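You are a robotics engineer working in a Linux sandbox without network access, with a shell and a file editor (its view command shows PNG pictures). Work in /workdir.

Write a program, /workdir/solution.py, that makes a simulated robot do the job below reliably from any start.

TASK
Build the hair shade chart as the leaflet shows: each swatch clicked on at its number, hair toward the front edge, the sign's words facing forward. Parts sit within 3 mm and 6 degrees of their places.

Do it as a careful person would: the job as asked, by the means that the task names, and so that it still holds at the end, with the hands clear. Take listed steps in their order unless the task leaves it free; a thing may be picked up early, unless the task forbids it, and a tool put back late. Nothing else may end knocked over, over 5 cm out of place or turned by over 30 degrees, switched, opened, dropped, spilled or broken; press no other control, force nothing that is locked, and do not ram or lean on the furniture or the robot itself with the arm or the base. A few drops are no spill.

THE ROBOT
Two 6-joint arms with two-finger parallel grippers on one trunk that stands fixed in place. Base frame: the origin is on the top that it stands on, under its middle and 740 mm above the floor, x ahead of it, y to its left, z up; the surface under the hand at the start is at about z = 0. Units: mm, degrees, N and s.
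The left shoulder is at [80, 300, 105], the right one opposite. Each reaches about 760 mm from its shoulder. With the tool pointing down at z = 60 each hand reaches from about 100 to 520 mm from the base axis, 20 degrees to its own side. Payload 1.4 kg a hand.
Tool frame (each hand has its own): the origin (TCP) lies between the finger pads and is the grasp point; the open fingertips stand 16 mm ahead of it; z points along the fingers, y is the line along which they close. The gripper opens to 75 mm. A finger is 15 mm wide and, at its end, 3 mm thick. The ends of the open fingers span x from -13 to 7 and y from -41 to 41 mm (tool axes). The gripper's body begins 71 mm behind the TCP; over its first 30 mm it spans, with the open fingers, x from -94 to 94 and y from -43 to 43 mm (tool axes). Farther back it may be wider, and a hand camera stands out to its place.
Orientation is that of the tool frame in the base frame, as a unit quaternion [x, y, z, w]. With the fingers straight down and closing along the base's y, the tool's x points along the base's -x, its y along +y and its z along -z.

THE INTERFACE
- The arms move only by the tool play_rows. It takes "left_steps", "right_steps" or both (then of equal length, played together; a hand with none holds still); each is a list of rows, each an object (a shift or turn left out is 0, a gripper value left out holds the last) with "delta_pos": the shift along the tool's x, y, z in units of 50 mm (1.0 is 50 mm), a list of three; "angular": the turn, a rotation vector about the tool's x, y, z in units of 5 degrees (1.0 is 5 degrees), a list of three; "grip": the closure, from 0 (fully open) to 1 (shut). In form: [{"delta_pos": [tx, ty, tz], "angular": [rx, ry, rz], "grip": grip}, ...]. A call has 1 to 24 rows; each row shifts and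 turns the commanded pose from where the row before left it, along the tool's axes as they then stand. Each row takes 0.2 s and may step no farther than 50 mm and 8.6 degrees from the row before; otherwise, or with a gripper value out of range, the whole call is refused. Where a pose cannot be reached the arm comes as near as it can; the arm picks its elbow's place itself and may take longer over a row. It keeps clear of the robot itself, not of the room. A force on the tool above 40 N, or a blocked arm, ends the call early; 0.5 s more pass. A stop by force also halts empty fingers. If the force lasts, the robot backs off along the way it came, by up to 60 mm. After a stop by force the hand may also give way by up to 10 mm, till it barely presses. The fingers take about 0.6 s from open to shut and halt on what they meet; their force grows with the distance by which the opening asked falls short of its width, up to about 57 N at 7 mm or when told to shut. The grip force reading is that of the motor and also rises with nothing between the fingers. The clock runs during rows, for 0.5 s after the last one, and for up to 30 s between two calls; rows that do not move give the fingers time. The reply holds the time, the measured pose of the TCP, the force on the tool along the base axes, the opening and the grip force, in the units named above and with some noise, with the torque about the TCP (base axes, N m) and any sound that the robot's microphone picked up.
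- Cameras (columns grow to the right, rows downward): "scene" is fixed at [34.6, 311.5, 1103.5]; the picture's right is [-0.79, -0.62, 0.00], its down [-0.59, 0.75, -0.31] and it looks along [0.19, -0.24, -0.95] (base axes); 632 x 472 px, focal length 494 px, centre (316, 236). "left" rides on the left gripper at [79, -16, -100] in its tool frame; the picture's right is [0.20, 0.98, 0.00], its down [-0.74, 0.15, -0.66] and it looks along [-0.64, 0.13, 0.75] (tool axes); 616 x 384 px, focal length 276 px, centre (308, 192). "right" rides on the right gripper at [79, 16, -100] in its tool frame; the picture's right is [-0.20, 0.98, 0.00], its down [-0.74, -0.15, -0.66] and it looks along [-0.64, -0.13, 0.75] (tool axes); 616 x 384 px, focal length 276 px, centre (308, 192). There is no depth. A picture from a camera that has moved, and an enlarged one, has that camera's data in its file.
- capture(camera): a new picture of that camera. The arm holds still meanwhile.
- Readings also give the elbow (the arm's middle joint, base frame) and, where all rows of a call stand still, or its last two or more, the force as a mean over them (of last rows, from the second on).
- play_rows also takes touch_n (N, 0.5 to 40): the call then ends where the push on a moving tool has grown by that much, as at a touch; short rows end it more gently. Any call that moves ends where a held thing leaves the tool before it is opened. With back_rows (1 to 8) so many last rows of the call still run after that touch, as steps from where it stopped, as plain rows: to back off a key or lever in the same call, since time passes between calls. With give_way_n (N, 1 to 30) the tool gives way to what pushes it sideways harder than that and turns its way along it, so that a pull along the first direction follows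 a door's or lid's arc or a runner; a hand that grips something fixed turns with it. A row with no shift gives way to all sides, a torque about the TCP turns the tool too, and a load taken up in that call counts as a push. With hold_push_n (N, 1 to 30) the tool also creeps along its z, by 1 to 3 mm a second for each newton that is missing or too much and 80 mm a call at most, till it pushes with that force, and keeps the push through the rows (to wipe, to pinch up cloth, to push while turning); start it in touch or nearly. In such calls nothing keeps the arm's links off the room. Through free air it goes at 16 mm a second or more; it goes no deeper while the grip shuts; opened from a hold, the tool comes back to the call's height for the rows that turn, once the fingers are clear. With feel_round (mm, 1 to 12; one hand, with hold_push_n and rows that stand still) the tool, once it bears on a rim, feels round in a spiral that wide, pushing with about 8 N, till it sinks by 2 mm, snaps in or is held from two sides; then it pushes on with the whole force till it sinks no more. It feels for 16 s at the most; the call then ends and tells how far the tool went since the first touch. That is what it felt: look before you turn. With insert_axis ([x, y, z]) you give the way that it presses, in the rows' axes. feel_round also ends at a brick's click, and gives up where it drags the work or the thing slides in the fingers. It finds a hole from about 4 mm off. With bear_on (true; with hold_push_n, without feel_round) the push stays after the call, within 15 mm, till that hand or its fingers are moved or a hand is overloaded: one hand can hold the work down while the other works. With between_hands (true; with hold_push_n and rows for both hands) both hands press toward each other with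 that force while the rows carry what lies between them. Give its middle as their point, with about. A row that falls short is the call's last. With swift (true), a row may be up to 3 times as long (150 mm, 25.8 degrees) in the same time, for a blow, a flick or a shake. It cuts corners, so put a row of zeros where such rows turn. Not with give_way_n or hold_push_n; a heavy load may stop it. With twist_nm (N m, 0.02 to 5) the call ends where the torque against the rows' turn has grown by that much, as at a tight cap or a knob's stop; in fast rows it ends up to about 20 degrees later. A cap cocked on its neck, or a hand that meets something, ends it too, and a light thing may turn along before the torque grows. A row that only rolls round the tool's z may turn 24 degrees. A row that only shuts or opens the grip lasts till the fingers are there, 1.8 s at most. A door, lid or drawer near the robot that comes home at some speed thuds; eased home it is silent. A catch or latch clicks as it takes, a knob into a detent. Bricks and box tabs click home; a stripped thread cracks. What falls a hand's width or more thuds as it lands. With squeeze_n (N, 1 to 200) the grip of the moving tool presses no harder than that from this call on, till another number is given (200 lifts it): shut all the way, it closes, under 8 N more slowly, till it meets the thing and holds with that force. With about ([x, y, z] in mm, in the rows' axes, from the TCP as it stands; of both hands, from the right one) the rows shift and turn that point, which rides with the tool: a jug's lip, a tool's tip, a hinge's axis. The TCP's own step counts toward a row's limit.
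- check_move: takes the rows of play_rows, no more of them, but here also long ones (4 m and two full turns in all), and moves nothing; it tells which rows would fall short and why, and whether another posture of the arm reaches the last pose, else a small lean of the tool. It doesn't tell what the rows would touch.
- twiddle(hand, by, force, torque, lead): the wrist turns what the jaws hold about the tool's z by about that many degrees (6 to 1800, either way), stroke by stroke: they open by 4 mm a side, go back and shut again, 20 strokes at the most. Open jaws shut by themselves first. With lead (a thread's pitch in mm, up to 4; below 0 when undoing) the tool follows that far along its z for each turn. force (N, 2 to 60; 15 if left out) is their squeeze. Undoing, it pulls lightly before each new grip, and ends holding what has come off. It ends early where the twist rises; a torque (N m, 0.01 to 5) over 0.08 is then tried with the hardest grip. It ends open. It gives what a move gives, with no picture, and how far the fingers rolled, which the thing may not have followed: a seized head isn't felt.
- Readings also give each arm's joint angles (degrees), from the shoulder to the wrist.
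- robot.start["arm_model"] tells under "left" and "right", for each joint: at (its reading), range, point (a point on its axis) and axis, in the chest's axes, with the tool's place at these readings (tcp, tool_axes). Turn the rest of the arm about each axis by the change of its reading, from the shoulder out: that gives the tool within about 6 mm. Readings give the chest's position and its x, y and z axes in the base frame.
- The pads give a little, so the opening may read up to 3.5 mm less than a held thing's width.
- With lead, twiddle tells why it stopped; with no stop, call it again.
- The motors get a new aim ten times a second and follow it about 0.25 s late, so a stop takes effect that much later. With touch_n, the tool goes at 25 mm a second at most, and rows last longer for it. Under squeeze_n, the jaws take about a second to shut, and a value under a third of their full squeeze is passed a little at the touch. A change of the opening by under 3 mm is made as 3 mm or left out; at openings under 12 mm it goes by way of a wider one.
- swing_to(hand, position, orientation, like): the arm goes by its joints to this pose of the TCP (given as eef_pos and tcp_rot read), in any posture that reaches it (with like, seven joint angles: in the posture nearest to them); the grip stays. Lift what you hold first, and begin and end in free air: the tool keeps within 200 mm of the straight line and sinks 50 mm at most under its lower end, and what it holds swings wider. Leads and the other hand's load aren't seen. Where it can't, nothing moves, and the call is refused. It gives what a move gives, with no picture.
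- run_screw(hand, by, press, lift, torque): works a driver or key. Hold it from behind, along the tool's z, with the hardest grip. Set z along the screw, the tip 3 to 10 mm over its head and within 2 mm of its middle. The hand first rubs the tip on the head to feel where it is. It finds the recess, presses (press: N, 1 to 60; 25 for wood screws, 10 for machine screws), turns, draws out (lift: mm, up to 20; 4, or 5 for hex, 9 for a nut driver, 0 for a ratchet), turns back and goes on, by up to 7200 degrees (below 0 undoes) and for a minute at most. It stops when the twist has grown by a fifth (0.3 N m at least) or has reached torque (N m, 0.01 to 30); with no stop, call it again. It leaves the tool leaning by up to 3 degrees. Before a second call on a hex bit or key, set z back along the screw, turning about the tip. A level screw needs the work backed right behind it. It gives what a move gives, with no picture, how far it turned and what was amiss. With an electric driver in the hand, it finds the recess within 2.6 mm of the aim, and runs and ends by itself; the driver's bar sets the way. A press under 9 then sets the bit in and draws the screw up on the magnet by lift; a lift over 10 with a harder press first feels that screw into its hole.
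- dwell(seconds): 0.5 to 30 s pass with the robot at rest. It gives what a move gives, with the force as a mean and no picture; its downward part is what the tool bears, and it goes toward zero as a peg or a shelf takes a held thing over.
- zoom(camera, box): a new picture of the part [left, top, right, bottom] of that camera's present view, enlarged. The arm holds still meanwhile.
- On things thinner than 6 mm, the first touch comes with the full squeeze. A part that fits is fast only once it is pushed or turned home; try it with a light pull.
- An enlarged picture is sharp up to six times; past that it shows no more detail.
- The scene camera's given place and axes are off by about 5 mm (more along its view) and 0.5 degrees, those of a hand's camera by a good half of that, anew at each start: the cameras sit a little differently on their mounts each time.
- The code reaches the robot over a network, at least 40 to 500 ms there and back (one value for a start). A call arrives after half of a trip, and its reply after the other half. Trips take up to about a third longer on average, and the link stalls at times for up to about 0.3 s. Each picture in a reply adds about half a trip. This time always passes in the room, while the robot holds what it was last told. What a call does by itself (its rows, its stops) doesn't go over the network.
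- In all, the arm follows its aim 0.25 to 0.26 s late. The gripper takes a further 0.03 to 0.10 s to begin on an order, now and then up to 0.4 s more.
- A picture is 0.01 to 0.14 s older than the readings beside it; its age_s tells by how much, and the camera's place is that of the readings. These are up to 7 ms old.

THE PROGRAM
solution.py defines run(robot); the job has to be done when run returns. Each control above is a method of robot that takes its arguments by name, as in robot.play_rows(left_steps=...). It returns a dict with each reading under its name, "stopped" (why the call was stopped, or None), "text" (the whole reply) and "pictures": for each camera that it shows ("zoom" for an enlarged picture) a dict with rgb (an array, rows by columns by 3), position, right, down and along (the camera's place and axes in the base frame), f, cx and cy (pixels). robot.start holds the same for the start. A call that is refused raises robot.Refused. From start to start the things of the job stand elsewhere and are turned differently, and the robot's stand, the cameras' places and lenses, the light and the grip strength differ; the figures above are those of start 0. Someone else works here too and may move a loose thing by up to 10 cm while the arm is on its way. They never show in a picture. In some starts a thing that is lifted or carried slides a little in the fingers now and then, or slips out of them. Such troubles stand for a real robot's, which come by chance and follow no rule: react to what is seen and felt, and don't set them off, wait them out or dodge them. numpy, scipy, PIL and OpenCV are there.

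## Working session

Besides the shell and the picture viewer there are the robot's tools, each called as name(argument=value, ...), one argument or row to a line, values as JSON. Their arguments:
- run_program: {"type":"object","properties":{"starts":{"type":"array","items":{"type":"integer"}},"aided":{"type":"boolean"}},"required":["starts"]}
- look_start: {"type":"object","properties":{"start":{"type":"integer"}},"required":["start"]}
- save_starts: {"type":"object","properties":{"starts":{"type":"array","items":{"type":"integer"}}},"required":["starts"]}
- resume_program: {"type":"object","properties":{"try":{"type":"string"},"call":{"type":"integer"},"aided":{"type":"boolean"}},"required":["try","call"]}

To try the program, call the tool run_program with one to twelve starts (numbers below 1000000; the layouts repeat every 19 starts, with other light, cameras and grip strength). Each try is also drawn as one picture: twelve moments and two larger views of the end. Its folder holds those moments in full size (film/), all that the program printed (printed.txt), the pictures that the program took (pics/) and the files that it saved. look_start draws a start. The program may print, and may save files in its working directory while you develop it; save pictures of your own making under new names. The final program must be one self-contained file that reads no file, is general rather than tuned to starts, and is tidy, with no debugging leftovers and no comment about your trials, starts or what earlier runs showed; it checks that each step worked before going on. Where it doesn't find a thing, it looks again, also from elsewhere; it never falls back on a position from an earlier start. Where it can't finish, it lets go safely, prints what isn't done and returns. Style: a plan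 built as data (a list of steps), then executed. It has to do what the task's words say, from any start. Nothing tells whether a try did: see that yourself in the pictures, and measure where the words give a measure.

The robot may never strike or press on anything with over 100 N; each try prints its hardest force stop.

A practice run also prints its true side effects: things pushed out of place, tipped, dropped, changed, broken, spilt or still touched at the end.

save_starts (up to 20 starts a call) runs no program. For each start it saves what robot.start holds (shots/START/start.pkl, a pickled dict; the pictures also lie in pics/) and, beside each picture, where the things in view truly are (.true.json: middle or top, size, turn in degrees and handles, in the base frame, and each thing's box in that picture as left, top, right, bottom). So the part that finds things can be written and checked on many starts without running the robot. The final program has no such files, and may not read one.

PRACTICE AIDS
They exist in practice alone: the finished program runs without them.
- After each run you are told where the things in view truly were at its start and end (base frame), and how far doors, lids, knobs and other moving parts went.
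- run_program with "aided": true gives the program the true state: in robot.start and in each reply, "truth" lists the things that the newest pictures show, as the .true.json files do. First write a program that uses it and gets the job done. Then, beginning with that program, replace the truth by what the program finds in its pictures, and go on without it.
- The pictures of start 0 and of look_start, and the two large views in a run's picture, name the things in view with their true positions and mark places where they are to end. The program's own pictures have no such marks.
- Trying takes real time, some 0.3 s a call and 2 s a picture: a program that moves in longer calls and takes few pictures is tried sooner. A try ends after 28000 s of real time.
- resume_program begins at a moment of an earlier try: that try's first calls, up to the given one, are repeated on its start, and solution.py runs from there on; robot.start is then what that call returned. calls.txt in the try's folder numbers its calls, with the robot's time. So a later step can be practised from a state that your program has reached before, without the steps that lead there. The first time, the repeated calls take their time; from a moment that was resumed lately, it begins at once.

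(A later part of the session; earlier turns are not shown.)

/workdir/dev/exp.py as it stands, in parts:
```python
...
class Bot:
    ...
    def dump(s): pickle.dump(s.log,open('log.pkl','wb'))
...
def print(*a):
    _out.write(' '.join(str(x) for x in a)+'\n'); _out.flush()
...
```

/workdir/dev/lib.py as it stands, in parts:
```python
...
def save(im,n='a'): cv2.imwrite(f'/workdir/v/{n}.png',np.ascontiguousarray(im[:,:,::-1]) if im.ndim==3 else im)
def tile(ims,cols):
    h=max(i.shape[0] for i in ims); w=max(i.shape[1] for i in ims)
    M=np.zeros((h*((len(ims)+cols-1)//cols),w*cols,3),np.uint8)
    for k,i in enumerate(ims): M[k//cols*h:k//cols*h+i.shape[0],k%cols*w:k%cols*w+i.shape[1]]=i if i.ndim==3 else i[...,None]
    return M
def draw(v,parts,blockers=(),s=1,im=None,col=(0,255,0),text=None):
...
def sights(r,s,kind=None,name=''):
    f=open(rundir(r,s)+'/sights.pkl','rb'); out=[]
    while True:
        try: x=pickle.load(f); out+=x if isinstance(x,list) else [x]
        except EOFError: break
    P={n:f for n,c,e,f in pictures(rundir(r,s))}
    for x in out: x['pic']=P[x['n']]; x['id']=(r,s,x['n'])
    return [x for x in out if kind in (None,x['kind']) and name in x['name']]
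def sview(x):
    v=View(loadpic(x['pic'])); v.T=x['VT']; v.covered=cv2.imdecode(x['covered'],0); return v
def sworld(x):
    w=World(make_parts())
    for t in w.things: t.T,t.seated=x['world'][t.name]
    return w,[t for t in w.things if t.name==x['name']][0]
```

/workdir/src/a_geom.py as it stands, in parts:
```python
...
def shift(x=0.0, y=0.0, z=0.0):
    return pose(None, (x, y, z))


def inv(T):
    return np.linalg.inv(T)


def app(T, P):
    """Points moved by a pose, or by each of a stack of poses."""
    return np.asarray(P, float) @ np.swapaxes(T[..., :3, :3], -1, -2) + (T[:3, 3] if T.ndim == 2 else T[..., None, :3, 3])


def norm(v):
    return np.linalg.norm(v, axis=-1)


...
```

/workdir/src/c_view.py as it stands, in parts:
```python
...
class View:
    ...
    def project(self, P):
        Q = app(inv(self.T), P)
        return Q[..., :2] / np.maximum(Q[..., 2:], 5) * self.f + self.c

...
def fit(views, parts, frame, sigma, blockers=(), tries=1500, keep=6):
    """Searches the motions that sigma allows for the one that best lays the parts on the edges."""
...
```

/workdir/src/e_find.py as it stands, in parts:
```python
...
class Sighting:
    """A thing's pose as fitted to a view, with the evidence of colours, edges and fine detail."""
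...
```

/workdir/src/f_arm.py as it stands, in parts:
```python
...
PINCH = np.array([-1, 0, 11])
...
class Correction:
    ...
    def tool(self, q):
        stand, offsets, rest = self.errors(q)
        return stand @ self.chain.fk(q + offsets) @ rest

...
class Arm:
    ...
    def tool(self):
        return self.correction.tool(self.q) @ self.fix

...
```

```bash
cd /workdir && cat src/g_plan.py; cat dev/lib.py dev/wrap.py dev/x1.py
```

```text
# ---------------------------------------------------------------- what is where, and how to move it

ROBOT = Shape([], soft=[block(0, 0, 116, 116, 0, 70), block(0, 0, 80, 80, 0, 1000)]
              + [block(60, y, *size) for y in (-300, 300) for size in ((86, 44, 0, 150), (66, 66, 0, 150), (44, 86, 0, 150), (80, 210, 0, 20))])
HOLDER = Shape([], soft=[block(0, y, 30, 16, 0, 14) for y in (-70, 70)])
GRIPPER = Shape([], soft=[(-32, 8, -25, 25, -11, 16), (-62, 13, -37, 37, -40, -11), (-94, 16, -45, 45, -71, -40),
                          (-96, 110, -60, 60, -260, -71)])
HOVER, STAND_OFF = 30, 70


class World:
    def __init__(self, parts):
        self.base, self.leaflet, self.trays = Base("base"), Leaflet("leaflet"), [Tray("left tray"), Tray("right tray")]
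        self.fixtures, self.holder = [*self.trays, self.leaflet], []
        self.parts, self.things = parts, [self.base, *self.fixtures, *parts]

    def shapes(self, things=None, without=None):
        return [(t.shape, t.T) for t in (self.things if things is None else things) if t.T is not None and t is not without]

    def loose(self):
        return [part for part in self.parts if not part.seated]

    def doubtful(self):
        return [thing for thing in self.fixtures + self.loose() if thing.evidence < 0]

    def chart(self):
        return [self.base] + [part for part in self.parts if part.seated]

    def landmarks(self):
        return self.chart() + [thing for thing in self.fixtures + self.loose() if thing.evidence >= UNCONFIRMED]

    def untangle(self):
        """Of two parts that seem to take up the same room, dismisses the less certain."""
        for weak, strong in itertools.combinations(sorted(self.loose(), key=lambda part: part.evidence), 2):
            if len(self.shapes([weak, strong])) == 2 and max(weak.share_within(strong), strong.share_within(weak)) > 0.15:
                weak.dismiss()

    def floor(self):
        return Relief(self.shapes(self.trays + self.chart()) + self.holder * bool(self.parts[-1].blunders))

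    def relief(self, *without):
        return Relief(self.shapes([thing for thing in self.things if thing not in without]) + [(ROBOT, np.eye(4))] + self.holder)

    def seat(self, thing):
        return self.base.T @ thing.seat

    def in_place(self, thing):
        return thing.T is not None and (np.abs(to_twist(inv(self.seat(thing)) @ thing.T)) < (5.5, 5.5, 4, 7, 7, 7)).all()

    def way_in(self, thing):
        """The poses that a part passes on its way to its seat, from where it first hovers."""
        poses = self.base.T @ np.concatenate([[thing.entry.start]] + [leg for leg, _ in thing.entry.legs])
        return [shift(-1 - thing.entry.in_front, 0, 10) @ poses[0], *poses]


class Grips:
    """Ways to hold a thing: the tool's poses in its frame, the widths between the fingers and what each costs."""

    def __init__(self, thing, skew):
        rows, askew = [], turned_about(PINCH, Rx(skew)) @ shift(z=-0.16 * abs(skew))
        for (point, axis, width, cost), sign, angle in itertools.product(thing.pinches, (1, -1), np.arange(0, 360, thing.grip_step)):
            y = sign * np.eye(3)[axis]
            z = rotv(y * np.radians(angle)) @ np.eye(3)[axis - 1]
            R = np.c_[np.cross(y, z), y, z]
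            rows.append((pose(R, point - R @ PINCH) @ askew, width, cost + (skew / 9) ** 2))
        self.poses, self.widths, self.costs = map(np.array, zip(*rows))

    def rate(self, arm, T, others, relief):
        """What it costs an arm to hold the thing at a pose, and to reach some others, in each way; infinite where it can't."""
        cost = np.full(len(self.poses), np.inf)
        tools = T @ self.poses
        ok = np.flatnonzero((tools[:, 2, 2] < -0.3) & (np.abs(tools[:, 2, 1]) < 0.6))
        near = np.clip(arm.chain.ik(pose(Ry(-15) @ DOWN, T[:3, 3])), *arm.chain.limits.T)
        q = arm.correction.readings(np.array([T, *others])[:, None] @ self.poses[ok], near)
        room, bend = arm.chain.room(q).min(0), q[..., 2].min(0) + arm.chain.kink
        strain = 0.08 * np.maximum(0, 8 - room) + np.maximum(0, 3 - bend / 12) ** 2
        ok, q, strain = ok[room > 2], q[0, room > 2], strain[room > 2]
        if not len(ok):
            return cost
        tools = tools[ok]
        fingers = finger_points(2) + np.multiply.outer(self.widths[ok] / 2, np.sign(finger_points(2)) * (0, 1, 0))
        fingers[:, 1::2, 1] += 3.5 * np.sign(fingers[:, 1::2, 1])
        fingers, body = app(tools, fingers), app(tools, BODY)
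        tight, close, wide = (relief.clearance(fingers, margin) for margin in (1, 4, 10))
        shanks = fingers[:, finger_points(2)[:, 2] < -15]
        brushing = sum(fee * (relief.clearance(shanks, margin) < 3) for margin, fee in ((4, 2), (9, 1.4)))
        barely, above = (relief.clearance(body, margin) for margin in (1, 10))
        lever = norm((arm.chain.joints(q)[:, 2] - app(tools, PINCH[None])[:, 0])[:, :2])
        level_gaze = np.maximum(0, (tools @ arm.mount)[:, 2, 2] + 0.35)
        value = (self.costs[ok] + 1.5 * level_gaze + strain + (lever / 190) ** 2 + 0.02 * np.maximum(0, q[:, 0] - 70)
                 + 0.25 * (close < 0) + 0.1 * (wide < 0) + brushing + 0.02 * np.clip(20 - above, 0, 20) + 4 * (above < 7))
        cost[ok] = np.where((tight > 0) & (barely > 4), value, np.inf)
        return cost


# Taking a thing with one arm and grip, and setting it down at a target, which is its seat if the move is final.
# If the target is in the air, the other hand then takes over with a move of its own.
Move = collections.namedtuple("Move", "cost thing arm grip width target final then", defaults=[None])


class Handling:
    """What it costs to take a thing, and to hold it elsewhere, with each arm and grip."""

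    def __init__(self, world, arms, thing, ignoring=()):
        self.arms, self.thing, self.relief = arms, thing, world.relief(thing, *ignoring)
        self.skewed, self.seat = [Grips(thing, skew) for skew in thing.skews], world.seat(thing)
        corners = app(thing.T, thing.shape.corners)
        unsunk = shift(z=max(0, self.relief.under(corners).min() - corners[:, 2].min())) @ thing.T
        takings = np.array([self.rate(unsunk, skew=k) for k in range(len(self.skewed))])
        self.taking, self.best_skew = takings.min(0), takings.argmin(0)
        self.seating = self.rate(self.seat, world.way_in(thing))
        self.hindrance = min(self.taking.min(), 10) + min(self.seating.min(), 10)
        for blunder in thing.blunders:
            alike = (self.skewed[0].poses[:, :3, :3] * blunder.grip[:3, :3]).sum((1, 2)) > 2.95
            self.taking += np.concatenate([(arm is blunder.arm) * (0.2 + 0.5 * alike) for arm in arms])

    def rate(self, T, others=None, skew=0):
        return np.concatenate([self.skewed[skew].rate(arm, T, others or [shift(z=HOVER) @ T], self.relief) for arm in self.arms])

    def resting(self, places):
        return np.array([self.rate(T) for T in places]).reshape(len(places), len(self.taking))

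    def cheapest(self, targets, costs):
        """The best move, if there is any, to one of some targets, given what each arm and grip cost from there on."""
        costs = self.taking + costs
        if not np.isfinite(costs).any():
            return None
        row, column = np.unravel_index(costs.argmin(), costs.shape)
        grips = self.skewed[self.best_skew[column]]
        hand, k = divmod(column, len(grips.poses))
        return Move(costs.min(), self.thing, self.arms[hand], grips.poses[k], grips.widths[k], targets[row], targets[row] is self.seat)


def headroom(thing, T, tool):
    """How far a tool at a thing must rise for its fingers to pass over it."""
    return max(HOVER, app(T, thing.shape.corners)[:, 2].max() - app(tool, PINCH)[2] + 16)


def resting_places(thing, rests, relief, middle):
    """Free, level poses, well within the table's ends, at which a thing can be set down to be taken anew, with their costs."""
    spots = grid(np.arange(110, 520, 12), np.arange(-520, 620, 12))
    level = relief.under(spots)
    anchors = np.r_[grid([130, 330], [-440, -170, 330, 480]), [(140, -40), (140, 70), (230, -140), (330, -300), thing.T[:2, 3]]]
    places, fees = [], []
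    for stance, yaw in itertools.product(rests, range(0, 360, 20)):
        T = pose(Rz(yaw) @ stance)
        T[:3, 3] = -np.r_[app(T, thing.middle)[:2], app(T, thing.shape.corners)[:, 2].min()]
        size = thing.shape.hi - thing.shape.lo
        foot = app(T, grid(*(np.linspace(lo, lo + s, int(s / 16) + 2) for lo, s in zip(thing.shape.lo, size))))
        foot = spots[:, None] + foot[foot[:, 2] < 0.1, :2]
        free = ((relief.under(foot) == level[:, None]) & (relief.under(foot, 10) == level[:, None])).all(1) & (level < 8)
        free &= (np.abs(foot[..., 1] - middle[1]) < 510).all(1)
        roomy = (relief.under(foot, 18) == level[:, None]).all(1)
        if free.any():
            for k in np.unique((norm(spots - anchors[:, None]) + 1e6 * ~free + 40 * ~roomy).argmin(1)):
                places.append(shift(*spots[k], level[k]) @ T)
                fees.append(thing.rest_fee + 0.1 * ~roomy[k] + 0.1 * (level[k] == 0) + norm(spots[k] - thing.T[:2, 3]) / 3000)
    return places, np.reshape(fees, (-1, 1))


def passing_move(ways):
    """A move that holds a thing out for the other hand, which comes from the side and takes it as its seat asks."""
    grips, moves = ways.skewed[0], []
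    for (taker, seating), rank in itertools.product(zip(ways.arms, np.split(ways.seating, 2)), range(0, 32, 4)):
        k, side = seating.argsort()[rank], taker.chain.side
        then = Move(seating[k], ways.thing, taker, grips.poses[k], grips.widths[k], ways.seat, True)
        tools = [pose(Rz(side * yaw) @ Ry(pitch) @ Rz(roll), (300, side * y, 150))
                 for y, yaw, pitch, roll in itertools.product((0, 60), (45, 65, 85), (110, 125), (90, -90))]
        places = [tool @ inv(then.grip) for tool in tools if taker.chain.room(taker.angles(tool @ shift(z=-STAND_OFF))) > 6]
        apart = np.array([GRIPPER.distance(P).min() for P in app(inv(then.grip) @ grips.poses, np.vstack([finger_points(75), BODY]))])
        crowding = np.concatenate([np.where((apart > 18) & (arm is not taker), 20 / np.maximum(apart, 1), np.inf) for arm in ways.arms])
        move = ways.cheapest(places, ways.resting(places) + crowding + then.cost)
        moves += [move._replace(then=then)] if move else []
    return min(moves, key=lambda move: move.cost, default=None)


def onward_move(world, arms, thing):
    """The first move of the cheapest way to a thing's seat, by way of resting places if need be."""
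    ways = Handling(world, arms, thing)
    best = ways.cheapest([ways.seat], ways.seating[None])
    for rests, patience in (thing.rests[:1], 0.2), (thing.rests, 1.8):
        if best and best.cost < ways.taking.min() + thing.rest_fee + patience:
            break
        places, fees = resting_places(thing, rests, ways.relief, world.base.T[:3, 3])
        there, from_grip = ways.resting(places), ways.seating
        for _ in range(4):
            from_place = fees + (there + from_grip).min(1, keepdims=True)
            from_grip = np.minimum(from_grip, (there + from_place).min(0, initial=np.inf))
        best = ways.cheapest([ways.seat, *places], np.vstack([ways.seating, there + from_place]))
    return best or passing_move(ways)


def clearing_move(world, arms, thing):
    """If loose parts are much in a thing's way, a move that sets aside the one that is most to blame."""
    def spot(part):
        return app(part.T, part.middle)

    def hindrance(ignoring):
        return Handling(world, arms, thing, ignoring).hindrance

    loose = [part for part in world.loose() if part.T is not None]
    near = [part for part in loose if part.small and part is not thing and not world.in_place(part)
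            and norm(spot(part) - [spot(thing), world.seat(thing)[:3, 3]]).min() < 140]
    if not near or hindrance([]) < hindrance(near) + 1.3:
        return None
    for part in sorted(near, key=lambda part: hindrance([part]) - hindrance([other for other in near if other is not part]))[:2]:
        ways = Handling(world, arms, part)
        places, fees = resting_places(part, part.rests, ways.relief, world.base.T[:3, 3])
        others = np.array([spot(other) for other in loose + [thing] * 2 if other is not part])
        crowding = [[2 * np.maximum(0, 1 - norm(others - app(T, part.middle)) / 150).sum()] for T in places]
        move = ways.cheapest(places, ways.resting(places) + fees + np.reshape(crowding, fees.shape))
        if move and ways.taking.min() < hindrance([]) - hindrance(near) + 0.5:
            return move
    return None


def route(arm, goal, relief, width):
    """Joint angles to pass through, so that the hand and its load stay above everything on the way."""
    points = np.vstack([finger_points(arm.width), finger_points(width), BODY])
    if arm.held:
        points = np.vstack([points] + [app(arm.hold, coat(box, 0, 14)[:, :3]) for box in arm.held.shape.boxes])
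    ends, (stand, offsets, rest) = np.array([arm.aim - arm.droop, goal]), arm.correction.errors(goal)

    def lack(start, end, margin, wanted):
        poses = stand @ arm.chain.fk(np.linspace(start, end, 40) + offsets) @ rest
        return max(0, (wanted - relief.clearance(app(poses, points), margin)).max())

    def raised(height, ahead=0):
        upright = arm.chain.ik(shift(ahead, 0, height) @ arm.chain.fk(ends))
        return np.where(arm.chain.room(upright)[:, None] > 2, upright, ends - height / 7 * np.eye(6)[1])

    options = [ends, *map(raised, (15, 30, 50, 75, 110)), raised(50, ahead=45)]
    options += [ends + tuck * (REST - ends) * (0, 1, 1, 1, 1, 0) - rise * np.eye(6)[1] for tuck in (0.4, 1) for rise in (5, 15, 25)]
    arch = 13 * np.minimum(1, 0.3 + 3 * np.sin(np.linspace(0, np.pi, 40)))
    faults = [lack(ends[0], up, 5, 0) + lack(up, over, 10, arch) + lack(over, goal, 5, 0) for up, over in options]
    best = np.argmin(faults + 0.3 * np.arange(len(options)))
    if best > 5 or faults[best] > 2: note("   ROUTE", arm.held and arm.held.name, best, np.array(faults), arm.chain.fk(ends)[:, :3, 3].ravel())  #D
    return [*options[best], goal]
import glob, json, pickle, time, sys, os
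for _f in sorted(glob.glob('/workdir/src/*.py')): exec(compile(open(_f).read(),_f,'exec'))
exec(open('/workdir/dev/wrap.py').read())
def note(*a): print(*a)
_snap=snap
def snap(*a): pass
def called(*a): pass
def make_parts(): return [p for s in make_plan() for p in s.parts]
def record(*a): pass
def loadpic(f):
    f=f[:-4] if f.endswith('.png') else f
    p=json.load(open(f+'.json')); p={k:np.array(v) if isinstance(v,list) else v for k,v in p.items()}
    p['rgb']=cv2.imread(f+'.png')[:,:,::-1].copy(); return p
def save(im,n='a'): cv2.imwrite(f'/workdir/v/{n}.png',np.ascontiguousarray(im[:,:,::-1]) if im.ndim==3 else im)
def tile(ims,cols):
    h=max(i.shape[0] for i in ims); w=max(i.shape[1] for i in ims)
    M=np.zeros((h*((len(ims)+cols-1)//cols),w*cols,3),np.uint8)
    for k,i in enumerate(ims): M[k//cols*h:k//cols*h+i.shape[0],k%cols*w:k%cols*w+i.shape[1]]=i if i.ndim==3 else i[...,None]
    return M
def draw(v,parts,blockers=(),s=1,im=None,col=(0,255,0),text=None):
    if im is None:
        im=v.rgb.copy(); im[v.covered>0]=im[v.covered>0]//2+np.array([40,0,0],np.uint8)
        im=cv2.resize(im,None,fx=s,fy=s,interpolation=cv2.INTER_CUBIC if s>1 else cv2.INTER_AREA)
    if parts:
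        P,D=v.outline(parts,blockers); uv=v.project(P)
        for u in uv[v.shows(uv)]: cv2.circle(im,tuple(int(x) for x in np.rint(((u+.5)*s-.5)*16)),12,col,-1,cv2.LINE_AA,4)
    if text: cv2.putText(im,text,(3,12),0,.45,(255,255,0))
    return im
def rect(v,F,xr,yr,s):
    X,Y=np.meshgrid(np.arange(xr[1],xr[0],-1/s),np.arange(yr[1],yr[0],-1/s),indexing='ij')
    return v.colours(v.project(app(F,np.stack([X,Y,0*X],-1)))).astype(np.uint8)
def runpics(run):
    """(call, name, kw, readings, picture file) for each picture of a run that saved log.pkl"""
    d=glob.glob(f'/workdir/runs/{run:03d}_*')[0]
    log=pickle.load(open(d+'/log.pkl','rb'))
    fs=sorted([f for f in glob.glob(d+'/pics/*.png') if not os.path.basename(f).startswith('000_')],key=lambda f:int(os.path.basename(f).split('_')[0]))
    out=[];last=None
    for n,name,kw,e in log:
        if 'left_eef_pos' in e: last=e
        if name in('capture','zoom') and len(out)<len(fs): out.append((n,name,kw,last,fs[len(out)]))
    return out,log
def readT(e,h): return pose(Rotation.from_quat(e[h+'_tcp_rot']).as_matrix(),e[h+'_eef_pos'])

def coverfingers(v,T,w):
    for s in(-1,1):
        P=np.array([(9,0,17),(-6,0,17),(9,4,17),(-6,4,17),(14,0,-65),(-65,0,-65),(18,26,-65),(-65,26,-65)],float)
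        P[:,1]=s*(P[:,1]+w/2); v.cover(app(T,P),3*v.f/130)
    v.cover(app(T,grid([-94,5],[-60,60],[-66,-80])),5)
def mosaic(s):
    fs=sorted(glob.glob(f'/workdir/runs/006_start{s}/pics/*zoom.png'))
    return stitch(loadpic(sorted(glob.glob(f'/workdir/runs/006_start{s}/pics/*scene.png'))[-1]),[loadpic(f) for f in fs],3)
SV=[0,1,2,6,7,9,12,14,16,17]
def truth(s):
    T={}
    for cam in ['scene','left','right']:
        for t in json.load(open(f'/workdir/shots/{s%19}/pics/000_{cam}.true.json'))['things']: T[(t['name'],tuple(t['centre']))]=t
    return list(T.values())
def calls(d):
    f=open(d+'/log.pkl','rb'); out=[]
    while True:
        try: out.append(pickle.load(f))
        except EOFError: return out
def pictures(d):
    fs=sorted(glob.glob(d+'/my/*.png'))
    out=[];last=None
    for n,name,kw,e in calls(d):
        if 'left_eef_pos' in e: last=e
        if name in('capture','zoom') and len(out)<len(fs): out.append((n,kw['camera'],last,fs[len(out)]))
    return out
def rundir(r,s): return '/workdir/runs/%03d_start%d'%(r,s)
class Replay:
    """Gives the recorded pictures in their order; a move sets the readings to those of the next picture."""
    class Refused(Exception): pass
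    def __init__(s,d,start,after=0):
        s.pics=[p for p in pictures(d) if p[0]>after]; s.start=pickle.load(open(d+'/start.pkl','rb')); s.n=0; s.moved=True
        if '021_' in d:
            k={}; out=[]
            for p in s.pics:
                if 'zoom' not in p[3]: k[p[1]]=k.get(p[1],0)+1
                if k[p[1]]<6: out.append(p)
            s.pics=out
    def __getattr__(s,name):
        def f(**kw):
            if name not in('capture','zoom'):
                while s.pics and 'zoom' in s.pics[0][3]: s.pics.pop(0)
                s.moved=True; return s.pics[0][2] if s.pics else s.e
            if name=='capture' and not s.moved: return dict(text='',pictures={kw['camera']:loadpic(s.file)})
            s.moved=False
            if name=='zoom' and not (s.pics and 'zoom' in s.pics[0][3]): return dict(text='',pictures={'zoom':loadpic(s.file)})
            s.n,c,s.e,file=s.pics.pop(0); s.file=file; assert c==kw['camera'],(s.n,c,kw)
            return dict(text='',pictures={'zoom' if name=='zoom' else c:loadpic(file)})
        return f
SURVEYS=[(21,s) for s in (20, 330033, 110011, 550055, 27, 69, 80, 87, 86, 47, 2, 16)]+[(33,925553),(23,106),(33,448335),(29,119),(29,220022),(31,440044)]
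OLD=[(16,s) for s in (20,330033,110011,23,550055,69,48,6006,8008,37,33,36)]+[(12,s) for s in (27,19,21,24,25,26)]+[(10,2)]
def alltruth(s):
    T={}
    for k in os.listdir('/workdir/shots'):
        if int(k)%19==s%19:
            for cam in ['scene','left','right']:
                for t in json.load(open(f'/workdir/shots/{k}/pics/000_{cam}.true.json'))['things']: T[(t['name'],tuple(np.round(np.array(t['centre'])/4)))]=t
    return list(T.values())
def errors(w,s):
    """rigid offset of the world from the truth, and each thing's remaining error"""
    tr=alltruth(s); ts=[t for t in [w.base]+w.parts if t.T is not None]
    C=np.array([app(t.T,(t.shape.lo+t.shape.hi)/2 if not isinstance(t,Swatch) else (-19.3,0,8.5)) for t in ts]); key=lambda t:type(t).__name__.lower() if not isinstance(t,Sign) else 'chart sign'
    cand=[np.array([x['centre'] for x in tr if key(t) in x['name']]) for t in ts]
    M=shift(*(cand[0][0]-C[0])[:2])
    for _ in range(3):
        D=np.array([c[norm(c-p).argmin()] for c,p in zip(cand,app(M,C))]); ok=norm(D-app(M,C))<25
        a,b=C[ok]-C[ok].mean(0),D[ok]-D[ok].mean(0); R=Rz(np.degrees(np.angle(((b[:,0]+1j*b[:,1])*(a[:,0]-1j*a[:,1])).sum())))
        M=pose(R,(D[ok].mean(0)-R@C[ok].mean(0))*(1,1,0))
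    w.M=M; return np.r_[(C[0]-app(M,C[0]))[:2],-yaw_of(M)],{t.name:e for t,e in zip(ts,app(M,C)-D)}
def sights(r,s,kind=None,name=''):
    f=open(rundir(r,s)+'/sights.pkl','rb'); out=[]
    while True:
        try: x=pickle.load(f); out+=x if isinstance(x,list) else [x]
        except EOFError: break
    P={n:f for n,c,e,f in pictures(rundir(r,s))}
    for x in out: x['pic']=P[x['n']]; x['id']=(r,s,x['n'])
    return [x for x in out if kind in (None,x['kind']) and name in x['name']]
def sview(x):
    v=View(loadpic(x['pic'])); v.T=x['VT']; v.covered=cv2.imdecode(x['covered'],0); return v
def sworld(x):
    w=World(make_parts())
    for t in w.things: t.T,t.seated=x['world'][t.name]
    return w,[t for t in w.things if t.name==x['name']][0]


# ---- development harness
import os, pickle, time, traceback, glob, io
np.set_printoptions(precision=2, suppress=True, linewidth=200)
_S = dict(n=0, t=0, t0=time.time(), out=None)
def note(*a):
    if _S['out'] is None: _S['out'] = open('out.txt', 'w')
    _S['out'].write('%d %.0f ' % (_S['n'], _S['t']) + ' '.join(' '.join(str(x).split()) if isinstance(x, np.ndarray) else str(x) for x in a) + '\n'); _S['out'].flush()
def called(name, arguments, reply):
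    _S['n'] += 1; _S['t'] = reply.get('t', _S['t'])
    extra = {k: v for k, v in reply.items() if not k.startswith(('left', 'right', 'chest', 'stopped in', 'stops so')) and k not in ('t', 'text', 'pictures') and v}
    if extra and (name not in ('capture', 'zoom') or 'heard' in extra): note('   !!', extra)
    if name in ('capture', 'zoom'):
        os.makedirs('my', exist_ok=True); k = 'zoom' if name == 'zoom' else arguments['camera']; p = reply['pictures'][k]; f = 'my/%04d_%s' % (_S['n'], k)
        cv2.imwrite(f + '.png', np.ascontiguousarray(np.asarray(p['rgb'], np.uint8)[:, :, ::-1]), [cv2.IMWRITE_PNG_COMPRESSION, 1])
        __import__('json').dump({a: np.asarray(b).tolist() for a, b in p.items() if a != 'rgb'}, open(f + '.json', 'w'))
    if _S['n'] == 1: pickle.dump(_S['robot'].start, open('start.pkl', 'wb'))
    with open('log.pkl', 'ab') as f: pickle.dump((_S['n'], name, arguments, {k: v for k, v in reply.items() if k != 'pictures'}), f)
def snap(tag, v, parts, more=()):
    im = v.rgb.copy()
    for ps, bl, col in ((parts, more, (0, 255, 0)), (more, (), (255, 0, 255))):
        if ps:
            uv = v.project(v.outline(ps, bl)[0])
            for u in uv[v.shows(uv)]: cv2.circle(im, tuple(int(x) for x in np.rint(u * 16)), 8, col, -1, cv2.LINE_AA, 4)
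    cv2.imwrite('s%04d_%s.jpg' % (_S['n'], tag), im[:, :, ::-1])
def record(kind, eyes, view, thing, arm=None):
    with open('sights.pkl', 'ab') as f: pickle.dump(dict(kind=kind, n=_S['n'], VT=view.T, covered=cv2.imencode('.png', view.covered)[1], name=thing.name, world={t.name: (t.T, t.seated) for t in eyes.world.things}, tool=arm and arm.tool, first=arm and arm.first_hold), f)
def spy(arm, tag):
    if _S.get('spy'):
        Q = app(inv(arm.mount), PINCH + (0, 0, 6)); c = np.round(Q[:2] / Q[2] * 276 + (308, 192)); arm.link.call('zoom', camera=arm.hand, box=np.r_[c - (102.5, 64), c + (102.5, 64)].tolist())
        with open('spy.pkl', 'ab') as f: pickle.dump(dict(tag=tag, n=_S['n'], name=arm.held.name, hand=arm.hand, mount=arm.mount, tool=arm.tool, hold=arm.hold, first=arm.first_hold, width=arm.width), f)
class _P(pickle.Pickler):
    def persistent_id(s, o):
        if o is _S.get('robot', _S): return 'robot'
        if isinstance(o, type) and globals().get(o.__name__) is o and o.__name__ != 'Rotation': return o.__name__
class _U(pickle.Unpickler):
    def persistent_load(s, k): return _S.get('robot') if k == 'robot' else globals()[k]
def checkpoint(b, tag):
    note('== CHECKPOINT', tag, 'real %.0f cpu %.0f rss %d' % (time.time() - _S['t0'], time.process_time(), __import__('resource').getrusage(0).ru_maxrss/1024))
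    kept = [t.clues for t in b.world.things]
    for t in b.world.things:
        if t.seated or not isinstance(t, Post): t.clues = []
        for v, _ in t.clues: v._edge_maps = None; v._likeness = {}
    with open('c%04d.pkl' % _S['n'], 'wb') as f: _P(f).dump(b)
    for t, c in zip(b.world.things, kept): t.clues = c
def restore(d, n):
    b = _U(open('%s/c%04d.pkl' % (d, n), 'rb')).load()
    for old, new in zip(b.world.parts, [p for s in make_plan() for p in s.parts]):
        for k, v in vars(new).items():
            if k in ('entry', 'paint') or not hasattr(old, k): setattr(old, k, v)
    w = b.world
    if not hasattr(w, 'holder'): w.holder = w.fixtures[1:]
    return b
cv2.setNumThreads(1)
def wrap(deg):
    return (deg + 180) % 360 - 180


def yaw_of(T):
    return np.degrees(np.arctan2(T[1, 0] - T[0, 1], T[0, 0] + T[1, 1]))


def tilt_of(T):
    return np.degrees(np.arccos(np.clip(T[2, 2], -1, 1)))


_run = run
def run(robot):
    _S['robot']=robot
    try: _run(robot)
    except Exception: note(traceback.format_exc()); raise
```

```bash
cd /workdir && for d in runs/0{23,25,29,31,32,33,34,35,36}_*; do [ -f $d/out.txt ] && grep -B2 "SLID" $d/out.txt | grep -v '^--' | sed "s|^|$(basename $d) |"; done | cut -c1-170
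```

```text
023_start101 484 1085   in hand right post [-0.29 0.32 0.25 -0.07 -0.14 0.07] [0.53 0.55 0.35]
023_start101 484 1085   slid? right post [-5.36 -1.05 8.5 0.33 3.76 0.44] [0.65 0.66 0.27]
023_start101 484 1085   SLID
023_start101 540 1235   in hand right post [-0.3 0.17 0.08 0.01 0.04 0.01] [0.5 0.5 0.35]
023_start101 540 1235   slid? right post [-4.47 -0.78 5.02 0.74 4.01 0.34] [0.58 0.61 0.34]
023_start101 540 1235   SLID
023_start102 644 1299   in hand sign [ 1.13 -0.41 -0.22 0.23 1.71 -0.56] [0.31 0.51 0. ]
023_start102 644 1299   slid? sign [-0.39 -0.26 -3.09 -0.28 9.85 0.31] [0.35 0.67 0. ]
023_start102 644 1299   SLID
025_start105 87 216   in hand right post [-0.28 0.39 0.23 -0.14 0.97 -0.24] [0.22 0.4 0.35]
025_start105 87 216   slid? right post [-10.28 0.39 4.31 0.01 5.75 -0.01] [0.45 0.69 0.17]
025_start105 87 216   SLID
029_start220022 333 686   in hand swatch B1 [-0.22 0.02 0.53 0.02 -0.47 -0.08] [ 0.47 0.58 -0.12]
029_start220022 333 686   slid? swatch B1 [-0.43 -0.02 0.88 0.02 3.9 -0.07] [0.44 0.68 0.06]
029_start220022 333 686   SLID
031_start137 468 931   in hand right post [-1.19 0.29 0.06 0.04 0.96 0.26] [0.5 0.62 0.35]
031_start137 468 931   slid? right post [-4.81 -0.6 3.45 0.39 -1.07 0.04] [0.55 0.72 0.35]
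031_start137 468 931   SLID
031_start151 466 1036   in hand left post [ 0.01 0.34 -0.33 -0.12 0.03 0.02] [0.49 0.54 0.35]
031_start151 466 1036   slid? left post [-3.52 1.24 4.96 -0.92 2.29 -0.28] [0.6 0.66 0.35]
031_start151 466 1036   SLID
031_start151 528 1196   in hand left post [-0.97 0.37 0.17 -0.46 0.47 0.08] [0.49 0.53 0.26]
031_start151 528 1196   slid? left post [-3.69 1.1 4.13 -0.81 3.31 -0.38] [0.54 0.68 0.2 ]
031_start151 528 1196   SLID
032_start160 345 783   in hand swatch B1 [ 0.44 -0.2 0.72 -0.02 -0.04 -0.08] [0.3 0.6 0.05]
032_start160 345 783   slid? swatch B1 [ 0.58 -0.34 0.34 0.04 4.55 0.09] [0.27 0.66 0.3 ]
032_start160 345 783   SLID
034_start925553 474 1288   in hand right post [ 2.4 0.43 0.42 -0.15 1.28 0.13] [0.53 0.51 0. ]
034_start925553 474 1288   slid? right post [ 9.5 0.72 15.12 0.69 -1.6 -0.15] [0.63 0.6 0.35]
034_start925553 474 1288   SLID
034_start925553 476 1292   in hand right post [-0.06 -0.07 0.19 0.01 0.18 0.04] [0.63 0.58 0.12]
034_start925553 476 1292   slid? right post [-0.23 -0.82 6.84 1.03 -4.48 0.01] [0.87 0.65 0. ]
034_start925553 476 1292   SLID
034_start925553 519 1396   in hand right post [ 0.59 -0.31 0.48 0.15 0.55 0.07] [0.36 0.23 0.17]
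034_start925553 519 1396   slid? right post [-3.87 -0.21 3.62 0.1 -6.15 0.04] [0.41 0.83 0.17]
034_start925553 519 1396   SLID
036_start19503 442 949   in hand left post [-0.4 0.01 0.56 -0.11 -0.04 -0.03] [0.48 0.59 0.32]
036_start19503 442 949   slid? left post [ 0.48 0.38 10.1 0.08 2.24 0.06] [0.47 0.61 0.7 ]
036_start19503 442 949   SLID
036_start19503 444 952   in hand left post [ 0.08 -0.25 0.2 -0.04 0.76 -0.07] [0.45 0.56 0.5 ]
036_start19503 444 952   slid? left post [-2.91 2.25 22.63 -0.81 -4.06 -0.14] [0.75 0.65 0.7 ]
036_start19503 444 952   SLID
036_start19503 462 1016   in hand left post [-0.62 1.24 1.6 -0.47 -0.81 0.12] [0.71 0.59 0. ]
036_start19503 462 1016   slid? left post [-0.07 1.8 9.77 -0.69 4.47 0.05] [ 0.76 0.72 -0. ]
036_start19503 462 1016   SLID
```

```bash
cd /workdir && cat dev/rep.py dev/mg.py dev/st.py dev/ed.py; awk '$1>=425 && $1<=480' runs/036_start19503/out.txt | cut -c1-200
```

```text
import sys,re,glob
def report(d):
    out=[];cur=None
    for l in open(d+'/out.txt'):
        p=l.split(None,2)
        if len(p)<3 or not p[0].isdigit(): continue
        r=p[2].strip()
        if r.startswith('== CHECKPOINT'):
            n=re.sub(r' real.*','',r[14:]).replace('swatch ','').replace(' strip','')
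            if n!=cur: out.append(' '+n+':'); cur=n
        elif r.startswith('move'): out.append(r.split()[1][0].upper() if 'True' in r else r.split()[1][0])
        elif r.startswith('DOWN'): out.append('.')
        elif r.startswith('pressed'): out.append('+' if 'True' in r else '-')
        elif r.startswith('SETBACK'): out.append('[%s %s]'%(p[0],r[8:60]))
        elif r.startswith('hunt') and cur: out.append('h')
        elif r.startswith('SLID'): out.append('~')
        elif r.startswith('chart'): out.append('/')
        elif r.startswith('!!') and 'snap' not in r and 'stopped' not in r: out.append('{%s %s}'%(p[0],r[3:60]))
        elif 'Traceback' in r: out.append('CRASH')
    print(d.split('/')[-1],'t',p[1],''.join(out))
for a in sys.argv[1:]:
    for d in sorted(glob.glob('/workdir/runs/%s*'%a)): report(d)
import re,glob,sys,collections,numpy as np
D=collections.defaultdict(list)
for a in sys.argv[1:]:
  for f in glob.glob('/workdir/runs/%s*/out.txt'%a):
    for l in open(f):
        m=re.match(r'(\d+) \d+ +(lying|in hand|confirm) (.*?) \[.*\] \[(.*)\]',l)
        if m:
            p,e,k=map(float,m[4].split()); kind=[w for w in('swatch','strip','post','sign','tray') if w in m[3]][0]
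            pr=dict(swatch=1.5,strip=1.1,post=1.5,sign=1.4,tray=.95)[kind]; sc=p+e+.5*k
            D[m[2],kind].append(({'lying':e+.25*(sc-pr),'in hand':e,'confirm':sc}[m[2]],f.split('/')[-2][-12:].replace('_start','/')+':'+m[1]))
        m=re.match(r'(\d+) \d+ +look \w+ (\w+) .* ([\d.]+) (\d+)$',l)
        if m: D['look',m[2]].append((float(m[3])-1/np.sqrt(int(m[4])+1),f.split('/')[-2][-12:].replace('_start','/')+':'+m[1]))
for k,v in sorted(D.items()):
    v.sort(); print(k,len(v),'med %.2f'%v[len(v)//2][0],' '.join('%.2f(%s)'%x for x in v[:6]))
import re,sys,glob,numpy as np
np.set_printoptions(precision=1,suppress=True,linewidth=200)
rows={}
for d in sorted(sum((glob.glob('/workdir/runs/%s_*'%a) for a in sys.argv[2:]),[])):
    if '925553' in d and '033' in d: continue
    for l in open(d+'/out.txt').read().splitlines():
        if ' move ' in l: mv=re.sub(r'.*move (\w+).*grip (\[.*?\]).*',r'\1 \2',l)
        if 'in hand' in l: name=re.search(r'in hand (.*?) \[',l).group(1)
        if 'DOWN' in l and re.search(sys.argv[1],name):
            m=np.array([float(x) for x in re.findall(r'-?[\d.]+',re.search(r'\[\[.*?\]\]',l).group(0))]).reshape(-1,3)
            rows.setdefault((name,d[14:]),[]).append((m,mv))
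for (name,d),L in sorted(rows.items()):
    if 'swatch' in name and len(L)<3: continue
    print(name,d,len(L),L[0][1],L[-1][0].ravel(),'|',*[m[:,2].round() for m,_ in L[:-1][:9]])
print(np.bincount([len(L) for L in rows.values()]))
def sub(f,*pairs):
    p='/workdir/'+(f if '/' in f else 'src/'+f+'.py'); s=open(p).read()
    for a,b in zip(pairs[::2],pairs[1::2]):
        if isinstance(a,tuple):
            assert s.count(a[0])==1,(s.count(a[0]),a[0]); i=s.index(a[0]); j=s.index(a[1],i) if a[1] else len(s); s=s[:i]+b+s[j:]
        else:
            assert s.count(a)==1,(s.count(a),a); s=s.replace(a,b)
    open(p,'w').write(s)
425 915    settle [-0.05 0.04 0.57 -0.08 -0.01 -0.1 ] [-0.02 -0.08 -0.04 0.05 0.04 0.1 ] [0. 0. 0. 0. 0. 0.]
426 916   width 17.3
429 922   look right False [ 0.55 -1.55 -0.5 -0.38 0.4 -0.46] sigma [1.33 1.33 1.25 0.33 0.33 0.33] 0.63 988
429 922   in hand left post [ 0.43 -0.32 -0.62 -0.14 -0.14 -0.02] [0.53 0.9 0.7 ]
432 927 == CHECKPOINT left post real 1484 cpu 147 rss 367
432 927  move left 0.02 True  [418.09 193.45 16. ] -2 0 grip [ 0. 0.26 -0.97] [ 0. 0. 54.]
436 936   look left False [-0.95 -1.99 0.37 -0.36 0.13 -0.19] sigma [1.37 1.36 1.24 0.33 0.34 0.33] 0.61 1310
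436 936   lying left post [-0.83 0.22 0.11 -0.16 0.18 0.72] [0.94 0.87 0.7 ]
437 939    settle [ 0.24 -0.25 1.07 -0.06 0.04 -0.1 ] [-0.02 -0.12 -0.05 0.09 -0.03 -0.13] [0. 0. 0. 0. 0. 0.]
438 941   width 17.4
442 949   look left True [-0.8 -0.72 -0.54 0.26 -0.37 -0.13] sigma [1.55 1.48 1.43 0.36 0.37 0.36] 0.74 678
442 949   in hand left post [-0.4 0.01 0.56 -0.11 -0.04 -0.03] [0.48 0.59 0.32]
442 949   slid? left post [ 0.48 0.38 10.1 0.08 2.24 0.06] [0.47 0.61 0.7 ]
442 949   SLID
443 952    settle [ 0.35 2.03 2.01 -0.56 -0.21 0.23] [-0.09 -0.22 -0.16 -0.25 -0.06 0.01] [-0.01 -0.04 -0.02 0.03 -0.01 -0.05]
444 952   look left True [ 1.19 0.16 -0.32 0.07 -0.32 0.21] sigma [1.25 1.21 1.26 0.33 0.35 0.32] 0.75 634
444 952   in hand left post [ 0.08 -0.25 0.2 -0.04 0.76 -0.07] [0.45 0.56 0.5 ]
444 952   slid? left post [-2.91 2.25 22.63 -0.81 -4.06 -0.14] [0.75 0.65 0.7 ]
444 952   SLID
444 952   aim [[ -2.77 13.17 -23.88]]
445 956    settle [ 0.72 1.07 1.4 -0.1 -0.17 0.1 ] [-0.19 0.03 -0.37 0.17 -0.16 -0.11] [-0.04 -0.12 -0.07 -0.06 -0.03 -0.04]
445 956   aim [[-1.09 -0.21 -1.6 ]]
446 961   DOWN [[ 0.77 -0.59 -3.92]] [-0.8 0.5 -0.2]
449 964   look left True [-0.08 -0.49 0.98 -0.13 -0.17 0.12] sigma [1.66 1.7 1.47 0.4 0.41 0.38] 0.75 779
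449 964   lying left post [ 1.05 -4.54 -3.76 5.81 0.93 0.92] [0. 0.31 0. ]
449 964   lying left post [ 1.81 -20.3 -9.46 13.22 -0.16 0.73] [0.15 0.61 0. ]
449 964   DISMISS left post [418.09 193.45 16. ]
449 964   hunt left post [424.05 99.36 25. ] 94 90 [0.57 0.99 0. 0.06]
449 964   RESULT left post [ 8.76 -93.87 9. -73.19 66.68 73.19]
449 964 == CHECKPOINT left post real 1545 cpu 153 rss 367
449 964  move left 2.25 False  [326. 332. 5.9] -40 0 grip [ 0.87 0. -0.5 ] [ 0. 0. 54.]
452 978   look left False [ 0.06 0.71 1.82 0.03 -0.01 -0.09] sigma [1.64 1.57 1.54 0.39 0.4 0.4 ] 0.61 2018
452 978   lying left post [-0.13 -0.39 0.03 -0.38 0.24 -0.2 ] [0.85 0.71 0. ]
452 978 == CHECKPOINT left post real 1561 cpu 157 rss 367
452 978  move left 3.11 False  [193. 476. 15.] 180 90 grip [0.99 0. 0.13] [ 0. 0. 54.]
454 996   look left False [-0.64 -0.14 2.25 -0.04 -0.09 0.1 ] sigma [1.58 1.56 1.35 0.37 0.38 0.36] 0.61 1513
454 996   lying left post [-0.05 -0.2 -0.21 -0.01 -0.03 -0.07] [0.91 0.8 0. ]
455 999    settle [-1.63 0.61 -2.22 -0.28 -0.27 0.4 ] [-0.09 0.26 0.17 -0.03 0.07 0.26] [-0.11 -0.11 -0.25 -0. -0.09 -0.08]
456 1002    settle [-0.08 1.19 -0.85 -0.23 -0.19 0.07] [0.1 0.1 0.05 0.13 0.04 0.14] [-0.14 -0.02 -0.19 -0.01 -0.06 0.01]
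457 1003   width 17.3
462 1016   look left False [-1.76 -1.37 0.1 -0.03 0.07 -0.07] sigma [2.07 2.1 1.69 0.48 0.47 0.44] 0.89 169
462 1016   in hand left post [-0.62 1.24 1.6 -0.47 -0.81 0.12] [0.71 0.59 0. ]
462 1016   slid? left post [-0.07 1.8 9.77 -0.69 4.47 0.05] [ 0.76 0.72 -0. ]
462 1016   SLID
465 1022 == CHECKPOINT left post real 1628 cpu 173 rss 367
465 1022  move left 1.97 True  [418.09 193.45 16. ] -2 0 grip [ 0.71 0. -0.71] [ 0. 0. 54.]
467 1028   look left False [-3.06 -2.5 3.04 -1.9 -0.31 -1.55] sigma [2.24 2.35 2. 0.56 0.55 0.54] 0.71 372
467 1028   lying left post [ 0.38 1.17 0.5 -0.2 -0.03 -2.56] [0.5 0.94 0. ]
468 1032    settle [ 7.61 -1.66 -8.94 0.33 0.85 -0.29] [ 0.5 1.45 1.3 -3.36 0.72 0.47] [-0.1 0.02 -0.17 0.04 -0.05 0.06]
468 1032 SETBACK the hand is held up
```

```bash
cd /workdir && cat > dev/t30.py <<'EOF'
exec(open('/workdir/dev/lib.py').read())
def note(*a): pass
rows=[]
for d in sorted(glob.glob('/workdir/runs/03[1-6]_*')):
    r,s=int(d.split('/')[-1][:3]),int(d.split('start')[-1])
    try: X=sights(r,s,'held','post')
    except Exception as e: continue
    for x in X:
        v=sview(x); w,thing=sworld(x); tool=x['tool']; axes=tool@shift(*PINCH)
        for up in (0,7,14):
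            T=shift(z=up)@tool@x['first']
            def merit(slid):
                a,b,c=(slid.T@inv(T)@axes-axes)[:3,3]
                return slid.score-0.06*max(0,norm([a,b,max(c,0)])-2)
            seen=Sighting(v,thing,T,(1.5,.5,1,.4,1,.4),axes=axes)
            slid=max((Sighting(v,thing,shift(z=-z)@T,(3,.5,4,.5,10,.5),axes=axes,tries=1000) for z in (0,8,18)),key=merit)
            rows.append(dict(id=x['id'],up=up,e0=seen.edges,p0=seen.paint,m0=seen.marks,e1=slid.edges,p1=slid.paint,m1=slid.marks,gain=merit(slid)-seen.score,d=(slid.T-T)[:3,3],d0=(seen.T-T)[:3,3],n0=seen.fit.count,n1=slid.fit.count,grip=inv(x['first'])[:3,2]))
pickle.dump(rows,open('/tmp/slid.pkl','wb')); print(len(rows))
EOF
time python dev/t30.py
```

```text
756
real	2m39.453s
user	2m34.830s
sys	0m0.943s
```

```bash
cd /workdir && cat > /tmp/a.py <<'EOF'
import pickle,numpy as np
np.set_printoptions(precision=1,suppress=True,linewidth=200)
R=pickle.load(open('/tmp/slid.pkl','rb'))
r0=[r for r in R if r['up']==0]
print(len(r0),np.percentile([r['e0']*100 for r in r0],[0,1,2,5,10,25,50,75]))
for r in sorted(r0,key=lambda r:-r['gain'])[:22]: print(r['id'],*['%s %.2f'%(k,r[k]) for k in('gain','e0','e1','p0','p1','m0','m1')],r['n0'],r['n1'],r['d'],r['grip'])
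for up in (7,14):
    r1=[r for r in R if r['up']==up]
    print(up,'e0',np.percentile([r['e0']*100 for r in r1],[0,5,10,25,50,75,90]),'gain',np.percentile([r['gain']*100 for r in r1],[5,25,50,75,90]),'dz',np.percentile([r['d'][2] for r in r1],[5,25,50,75,90]),'de',np.percentile([100*(r['e1']-r['e0']) for r in r1],[5,25,50,75,90]))
    acc=[r for r in r1 if r['gain']>.15]
    print('  accepted if tried',len(acc),'good',sum(abs(r['d'][2]+up)<4 for r in acc),'tried+acc',sum(r['e0']<.62 for r in acc),'with edge gain',sum(r['e1']-r['e0']>.18 for r in acc))
EOF
python /tmp/a.py
```

```text
252 [23.  50.1 53.1 56.  61.2 65.9 70.8 79.9]
(34, 925553, 519) gain 0.60 e0 0.23 e1 0.83 p0 0.36 p1 0.41 m0 0.17 m1 0.17 65 57 [ 8.1 -3.2 -4. ] [ 0.3  0.  -1. ]
(32, 157, 205) gain 0.52 e0 0.67 e1 0.92 p0 0.50 p1 0.73 m0 0.00 m1 0.17 79 113 [  2.1  -1.1 -22.3] [-0.3  0.  -1. ]
(34, 925553, 474) gain 0.37 e0 0.51 e1 0.60 p0 0.53 p1 0.63 m0 0.00 m1 0.35 89 115 [  2.    0.2 -17.5] [-0.  -0.4 -0.9]
(36, 19503, 166) gain 0.36 e0 0.84 e1 0.87 p0 0.50 p1 0.59 m0 0.20 m1 0.70 83 92 [ 4.9  4.2 -7.6] [ 0.   0.3 -1. ]
(32, 166, 520) gain 0.32 e0 0.84 e1 0.76 p0 0.44 p1 0.58 m0 0.20 m1 0.70 75 86 [ 5.9  5.5 -7.7] [ 0.   0.1 -1. ]
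(32, 160, 423) gain 0.31 e0 0.66 e1 0.67 p0 0.51 p1 0.64 m0 0.00 m1 0.35 79 99 [  1.   -1.8 -11.5] [ 0.  -0.3 -1. ]
(31, 143, 238) gain 0.30 e0 0.86 e1 0.82 p0 0.49 p1 0.57 m0 0.20 m1 0.70 80 93 [  5.2   4.4 -10.1] [-0.   0.1 -1. ]
(33, 777518, 421) gain 0.30 e0 0.82 e1 0.76 p0 0.51 p1 0.61 m0 0.20 m1 0.70 80 91 [ 2.3  4.1 -5.7] [ 0.   0.1 -1. ]
(36, 19503, 513) gain 0.29 e0 0.71 e1 0.69 p0 0.48 p1 0.84 m0 0.00 m1 0.00 82 108 [ -4.5  -9.5 -24.3] [-0. -0. -1.]
(33, 861643, 523) gain 0.29 e0 0.76 e1 0.70 p0 0.53 p1 0.63 m0 0.20 m1 0.70 84 99 [ 1.2  8.5 -9.2] [ 0.   0.3 -1. ]
(35, 383411, 402) gain 0.27 e0 0.86 e1 0.82 p0 0.49 p1 0.55 m0 0.20 m1 0.70 83 95 [ 3.5  1.7 -7.3] [-0.   0.1 -1. ]
(32, 160, 440) gain 0.27 e0 0.79 e1 0.76 p0 0.51 p1 0.63 m0 0.00 m1 0.35 79 99 [  1.   -2.1 -11.6] [ 0.  -0.3 -1. ]
(32, 160, 425) gain 0.25 e0 0.80 e1 0.75 p0 0.51 p1 0.64 m0 0.00 m1 0.35 79 98 [  1.3  -2.  -11.8] [ 0.  -0.3 -1. ]
(36, 428279, 407) gain 0.21 e0 0.88 e1 0.72 p0 0.50 p1 0.62 m0 0.20 m1 0.70 81 93 [-0.4  5.2 -7.2] [-0.   0.3 -1. ]
(36, 19503, 442) gain 0.20 e0 0.59 e1 0.61 p0 0.48 p1 0.47 m0 0.32 m1 0.70 83 96 [ 0.5 -1.  -9.8] [-0.   0.3 -1. ]
(31, 143, 411) gain 0.20 e0 0.84 e1 0.72 p0 0.54 p1 0.63 m0 0.23 m1 0.70 84 92 [-2.7  2.7 -5.2] [-0.   0.3 -1. ]
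(36, 19503, 444) gain 0.18 e0 0.56 e1 0.65 p0 0.45 p1 0.75 m0 0.50 m1 0.70 95 114 [ -0.7  11.7 -21.9] [-0.   0.3 -1. ]
(32, 160, 451) gain 0.17 e0 0.69 e1 0.61 p0 0.51 p1 0.59 m0 0.00 m1 0.35 79 98 [ 0.3 -6.9 -9. ] [ 0.  -0.3 -1. ]
(31, 440044, 462) gain 0.16 e0 0.86 e1 0.78 p0 0.47 p1 0.53 m0 0.33 m1 0.70 61 71 [ 0.6  2.1 -7.8] [ 0.   0.1 -1. ]
(36, 19503, 462) gain 0.16 e0 0.59 e1 0.72 p0 0.71 p1 0.76 m0 0.00 m1 -0.00 93 100 [-1.5 -1.8 -5.5] [1.  0.  0.1]
(31, 440044, 460) gain 0.16 e0 0.83 e1 0.71 p0 0.48 p1 0.50 m0 0.20 m1 0.70 61 79 [  1.1  -0.5 -12.8] [ 0.   0.1 -1. ]
(34, 925553, 476) gain 0.15 e0 0.58 e1 0.65 p0 0.63 p1 0.87 m0 0.12 m1 0.00 115 122 [ 2.2  8.8 -5.3] [ 0.  -0.4 -0.9]
7 e0 [38.7 48.5 51.4 56.6 62.7 69.8 75.1] gain [ 2.4 13.4 23.6 31.3 38.2] dz [-16.6  -8.7  -7.3  -6.3  -5. ] de [-1.1  5.7 11.4 17.3 23.1]
  accepted if tried 180 good 138 tried+acc 98 with edge gain 55
14 e0 [12.8 36.6 43.2 53.1 61.8 68.6 74. ] gain [ 3.9 14.9 27.4 38.  53.3] dz [-20.8 -15.4 -14.1 -12.9  -7.4] de [ 0.   7.  13.2 20.6 34.4]
  accepted if tried 188 good 152 tried+acc 113 with edge gain 82
```

```bash
cd /workdir && cat > dev/t31.py <<'EOF'
exec(open('/workdir/dev/lib.py').read())
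def note(*a): pass
ims=[]
for r,s,n in [(34,925553,519),(32,157,205),(34,925553,474),(36,19503,166),(32,160,423),(36,19503,513),(36,19503,442),(36,19503,444),(36,19503,462),(34,925553,476),(31,151,466),(31,137,468)]:
    x=[x for x in sights(r,s,'held','post') if x['n']==n][0]
    v=sview(x); w,thing=sworld(x); tool=x['tool']; axes=tool@shift(*PINCH); T=tool@x['first']
    def merit(slid):
        a,b,c=(slid.T@inv(T)@axes-axes)[:3,3]
        return slid.score-0.06*max(0,norm([a,b,max(c,0)])-2)
    seen=Sighting(v,thing,T,(1.5,.5,1,.4,1,.4),axes=axes)
    slid=max((Sighting(v,thing,shift(z=-z)@T,(3,.5,4,.5,10,.5),axes=axes,tries=1000) for z in (0,8,18)),key=merit)
    c=v.project(app(T,(0,0,20))).astype(int)
    im=draw(v,[(thing.shape,seen.T)],s=2.5); im=draw(v,[(thing.shape,slid.T)],s=2.5,im=im,col=(255,0,255))
    u,w_=(c*2.5).astype(int); im=im[max(0,w_-170):w_+170,max(0,u-170):u+170].copy(); cv2.putText(im,str((r,s,n)),(3,12),0,.45,(255,255,0)); ims.append(im)
save(tile(ims,4))
EOF
python dev/t31.py
```

```text
(no output)
```

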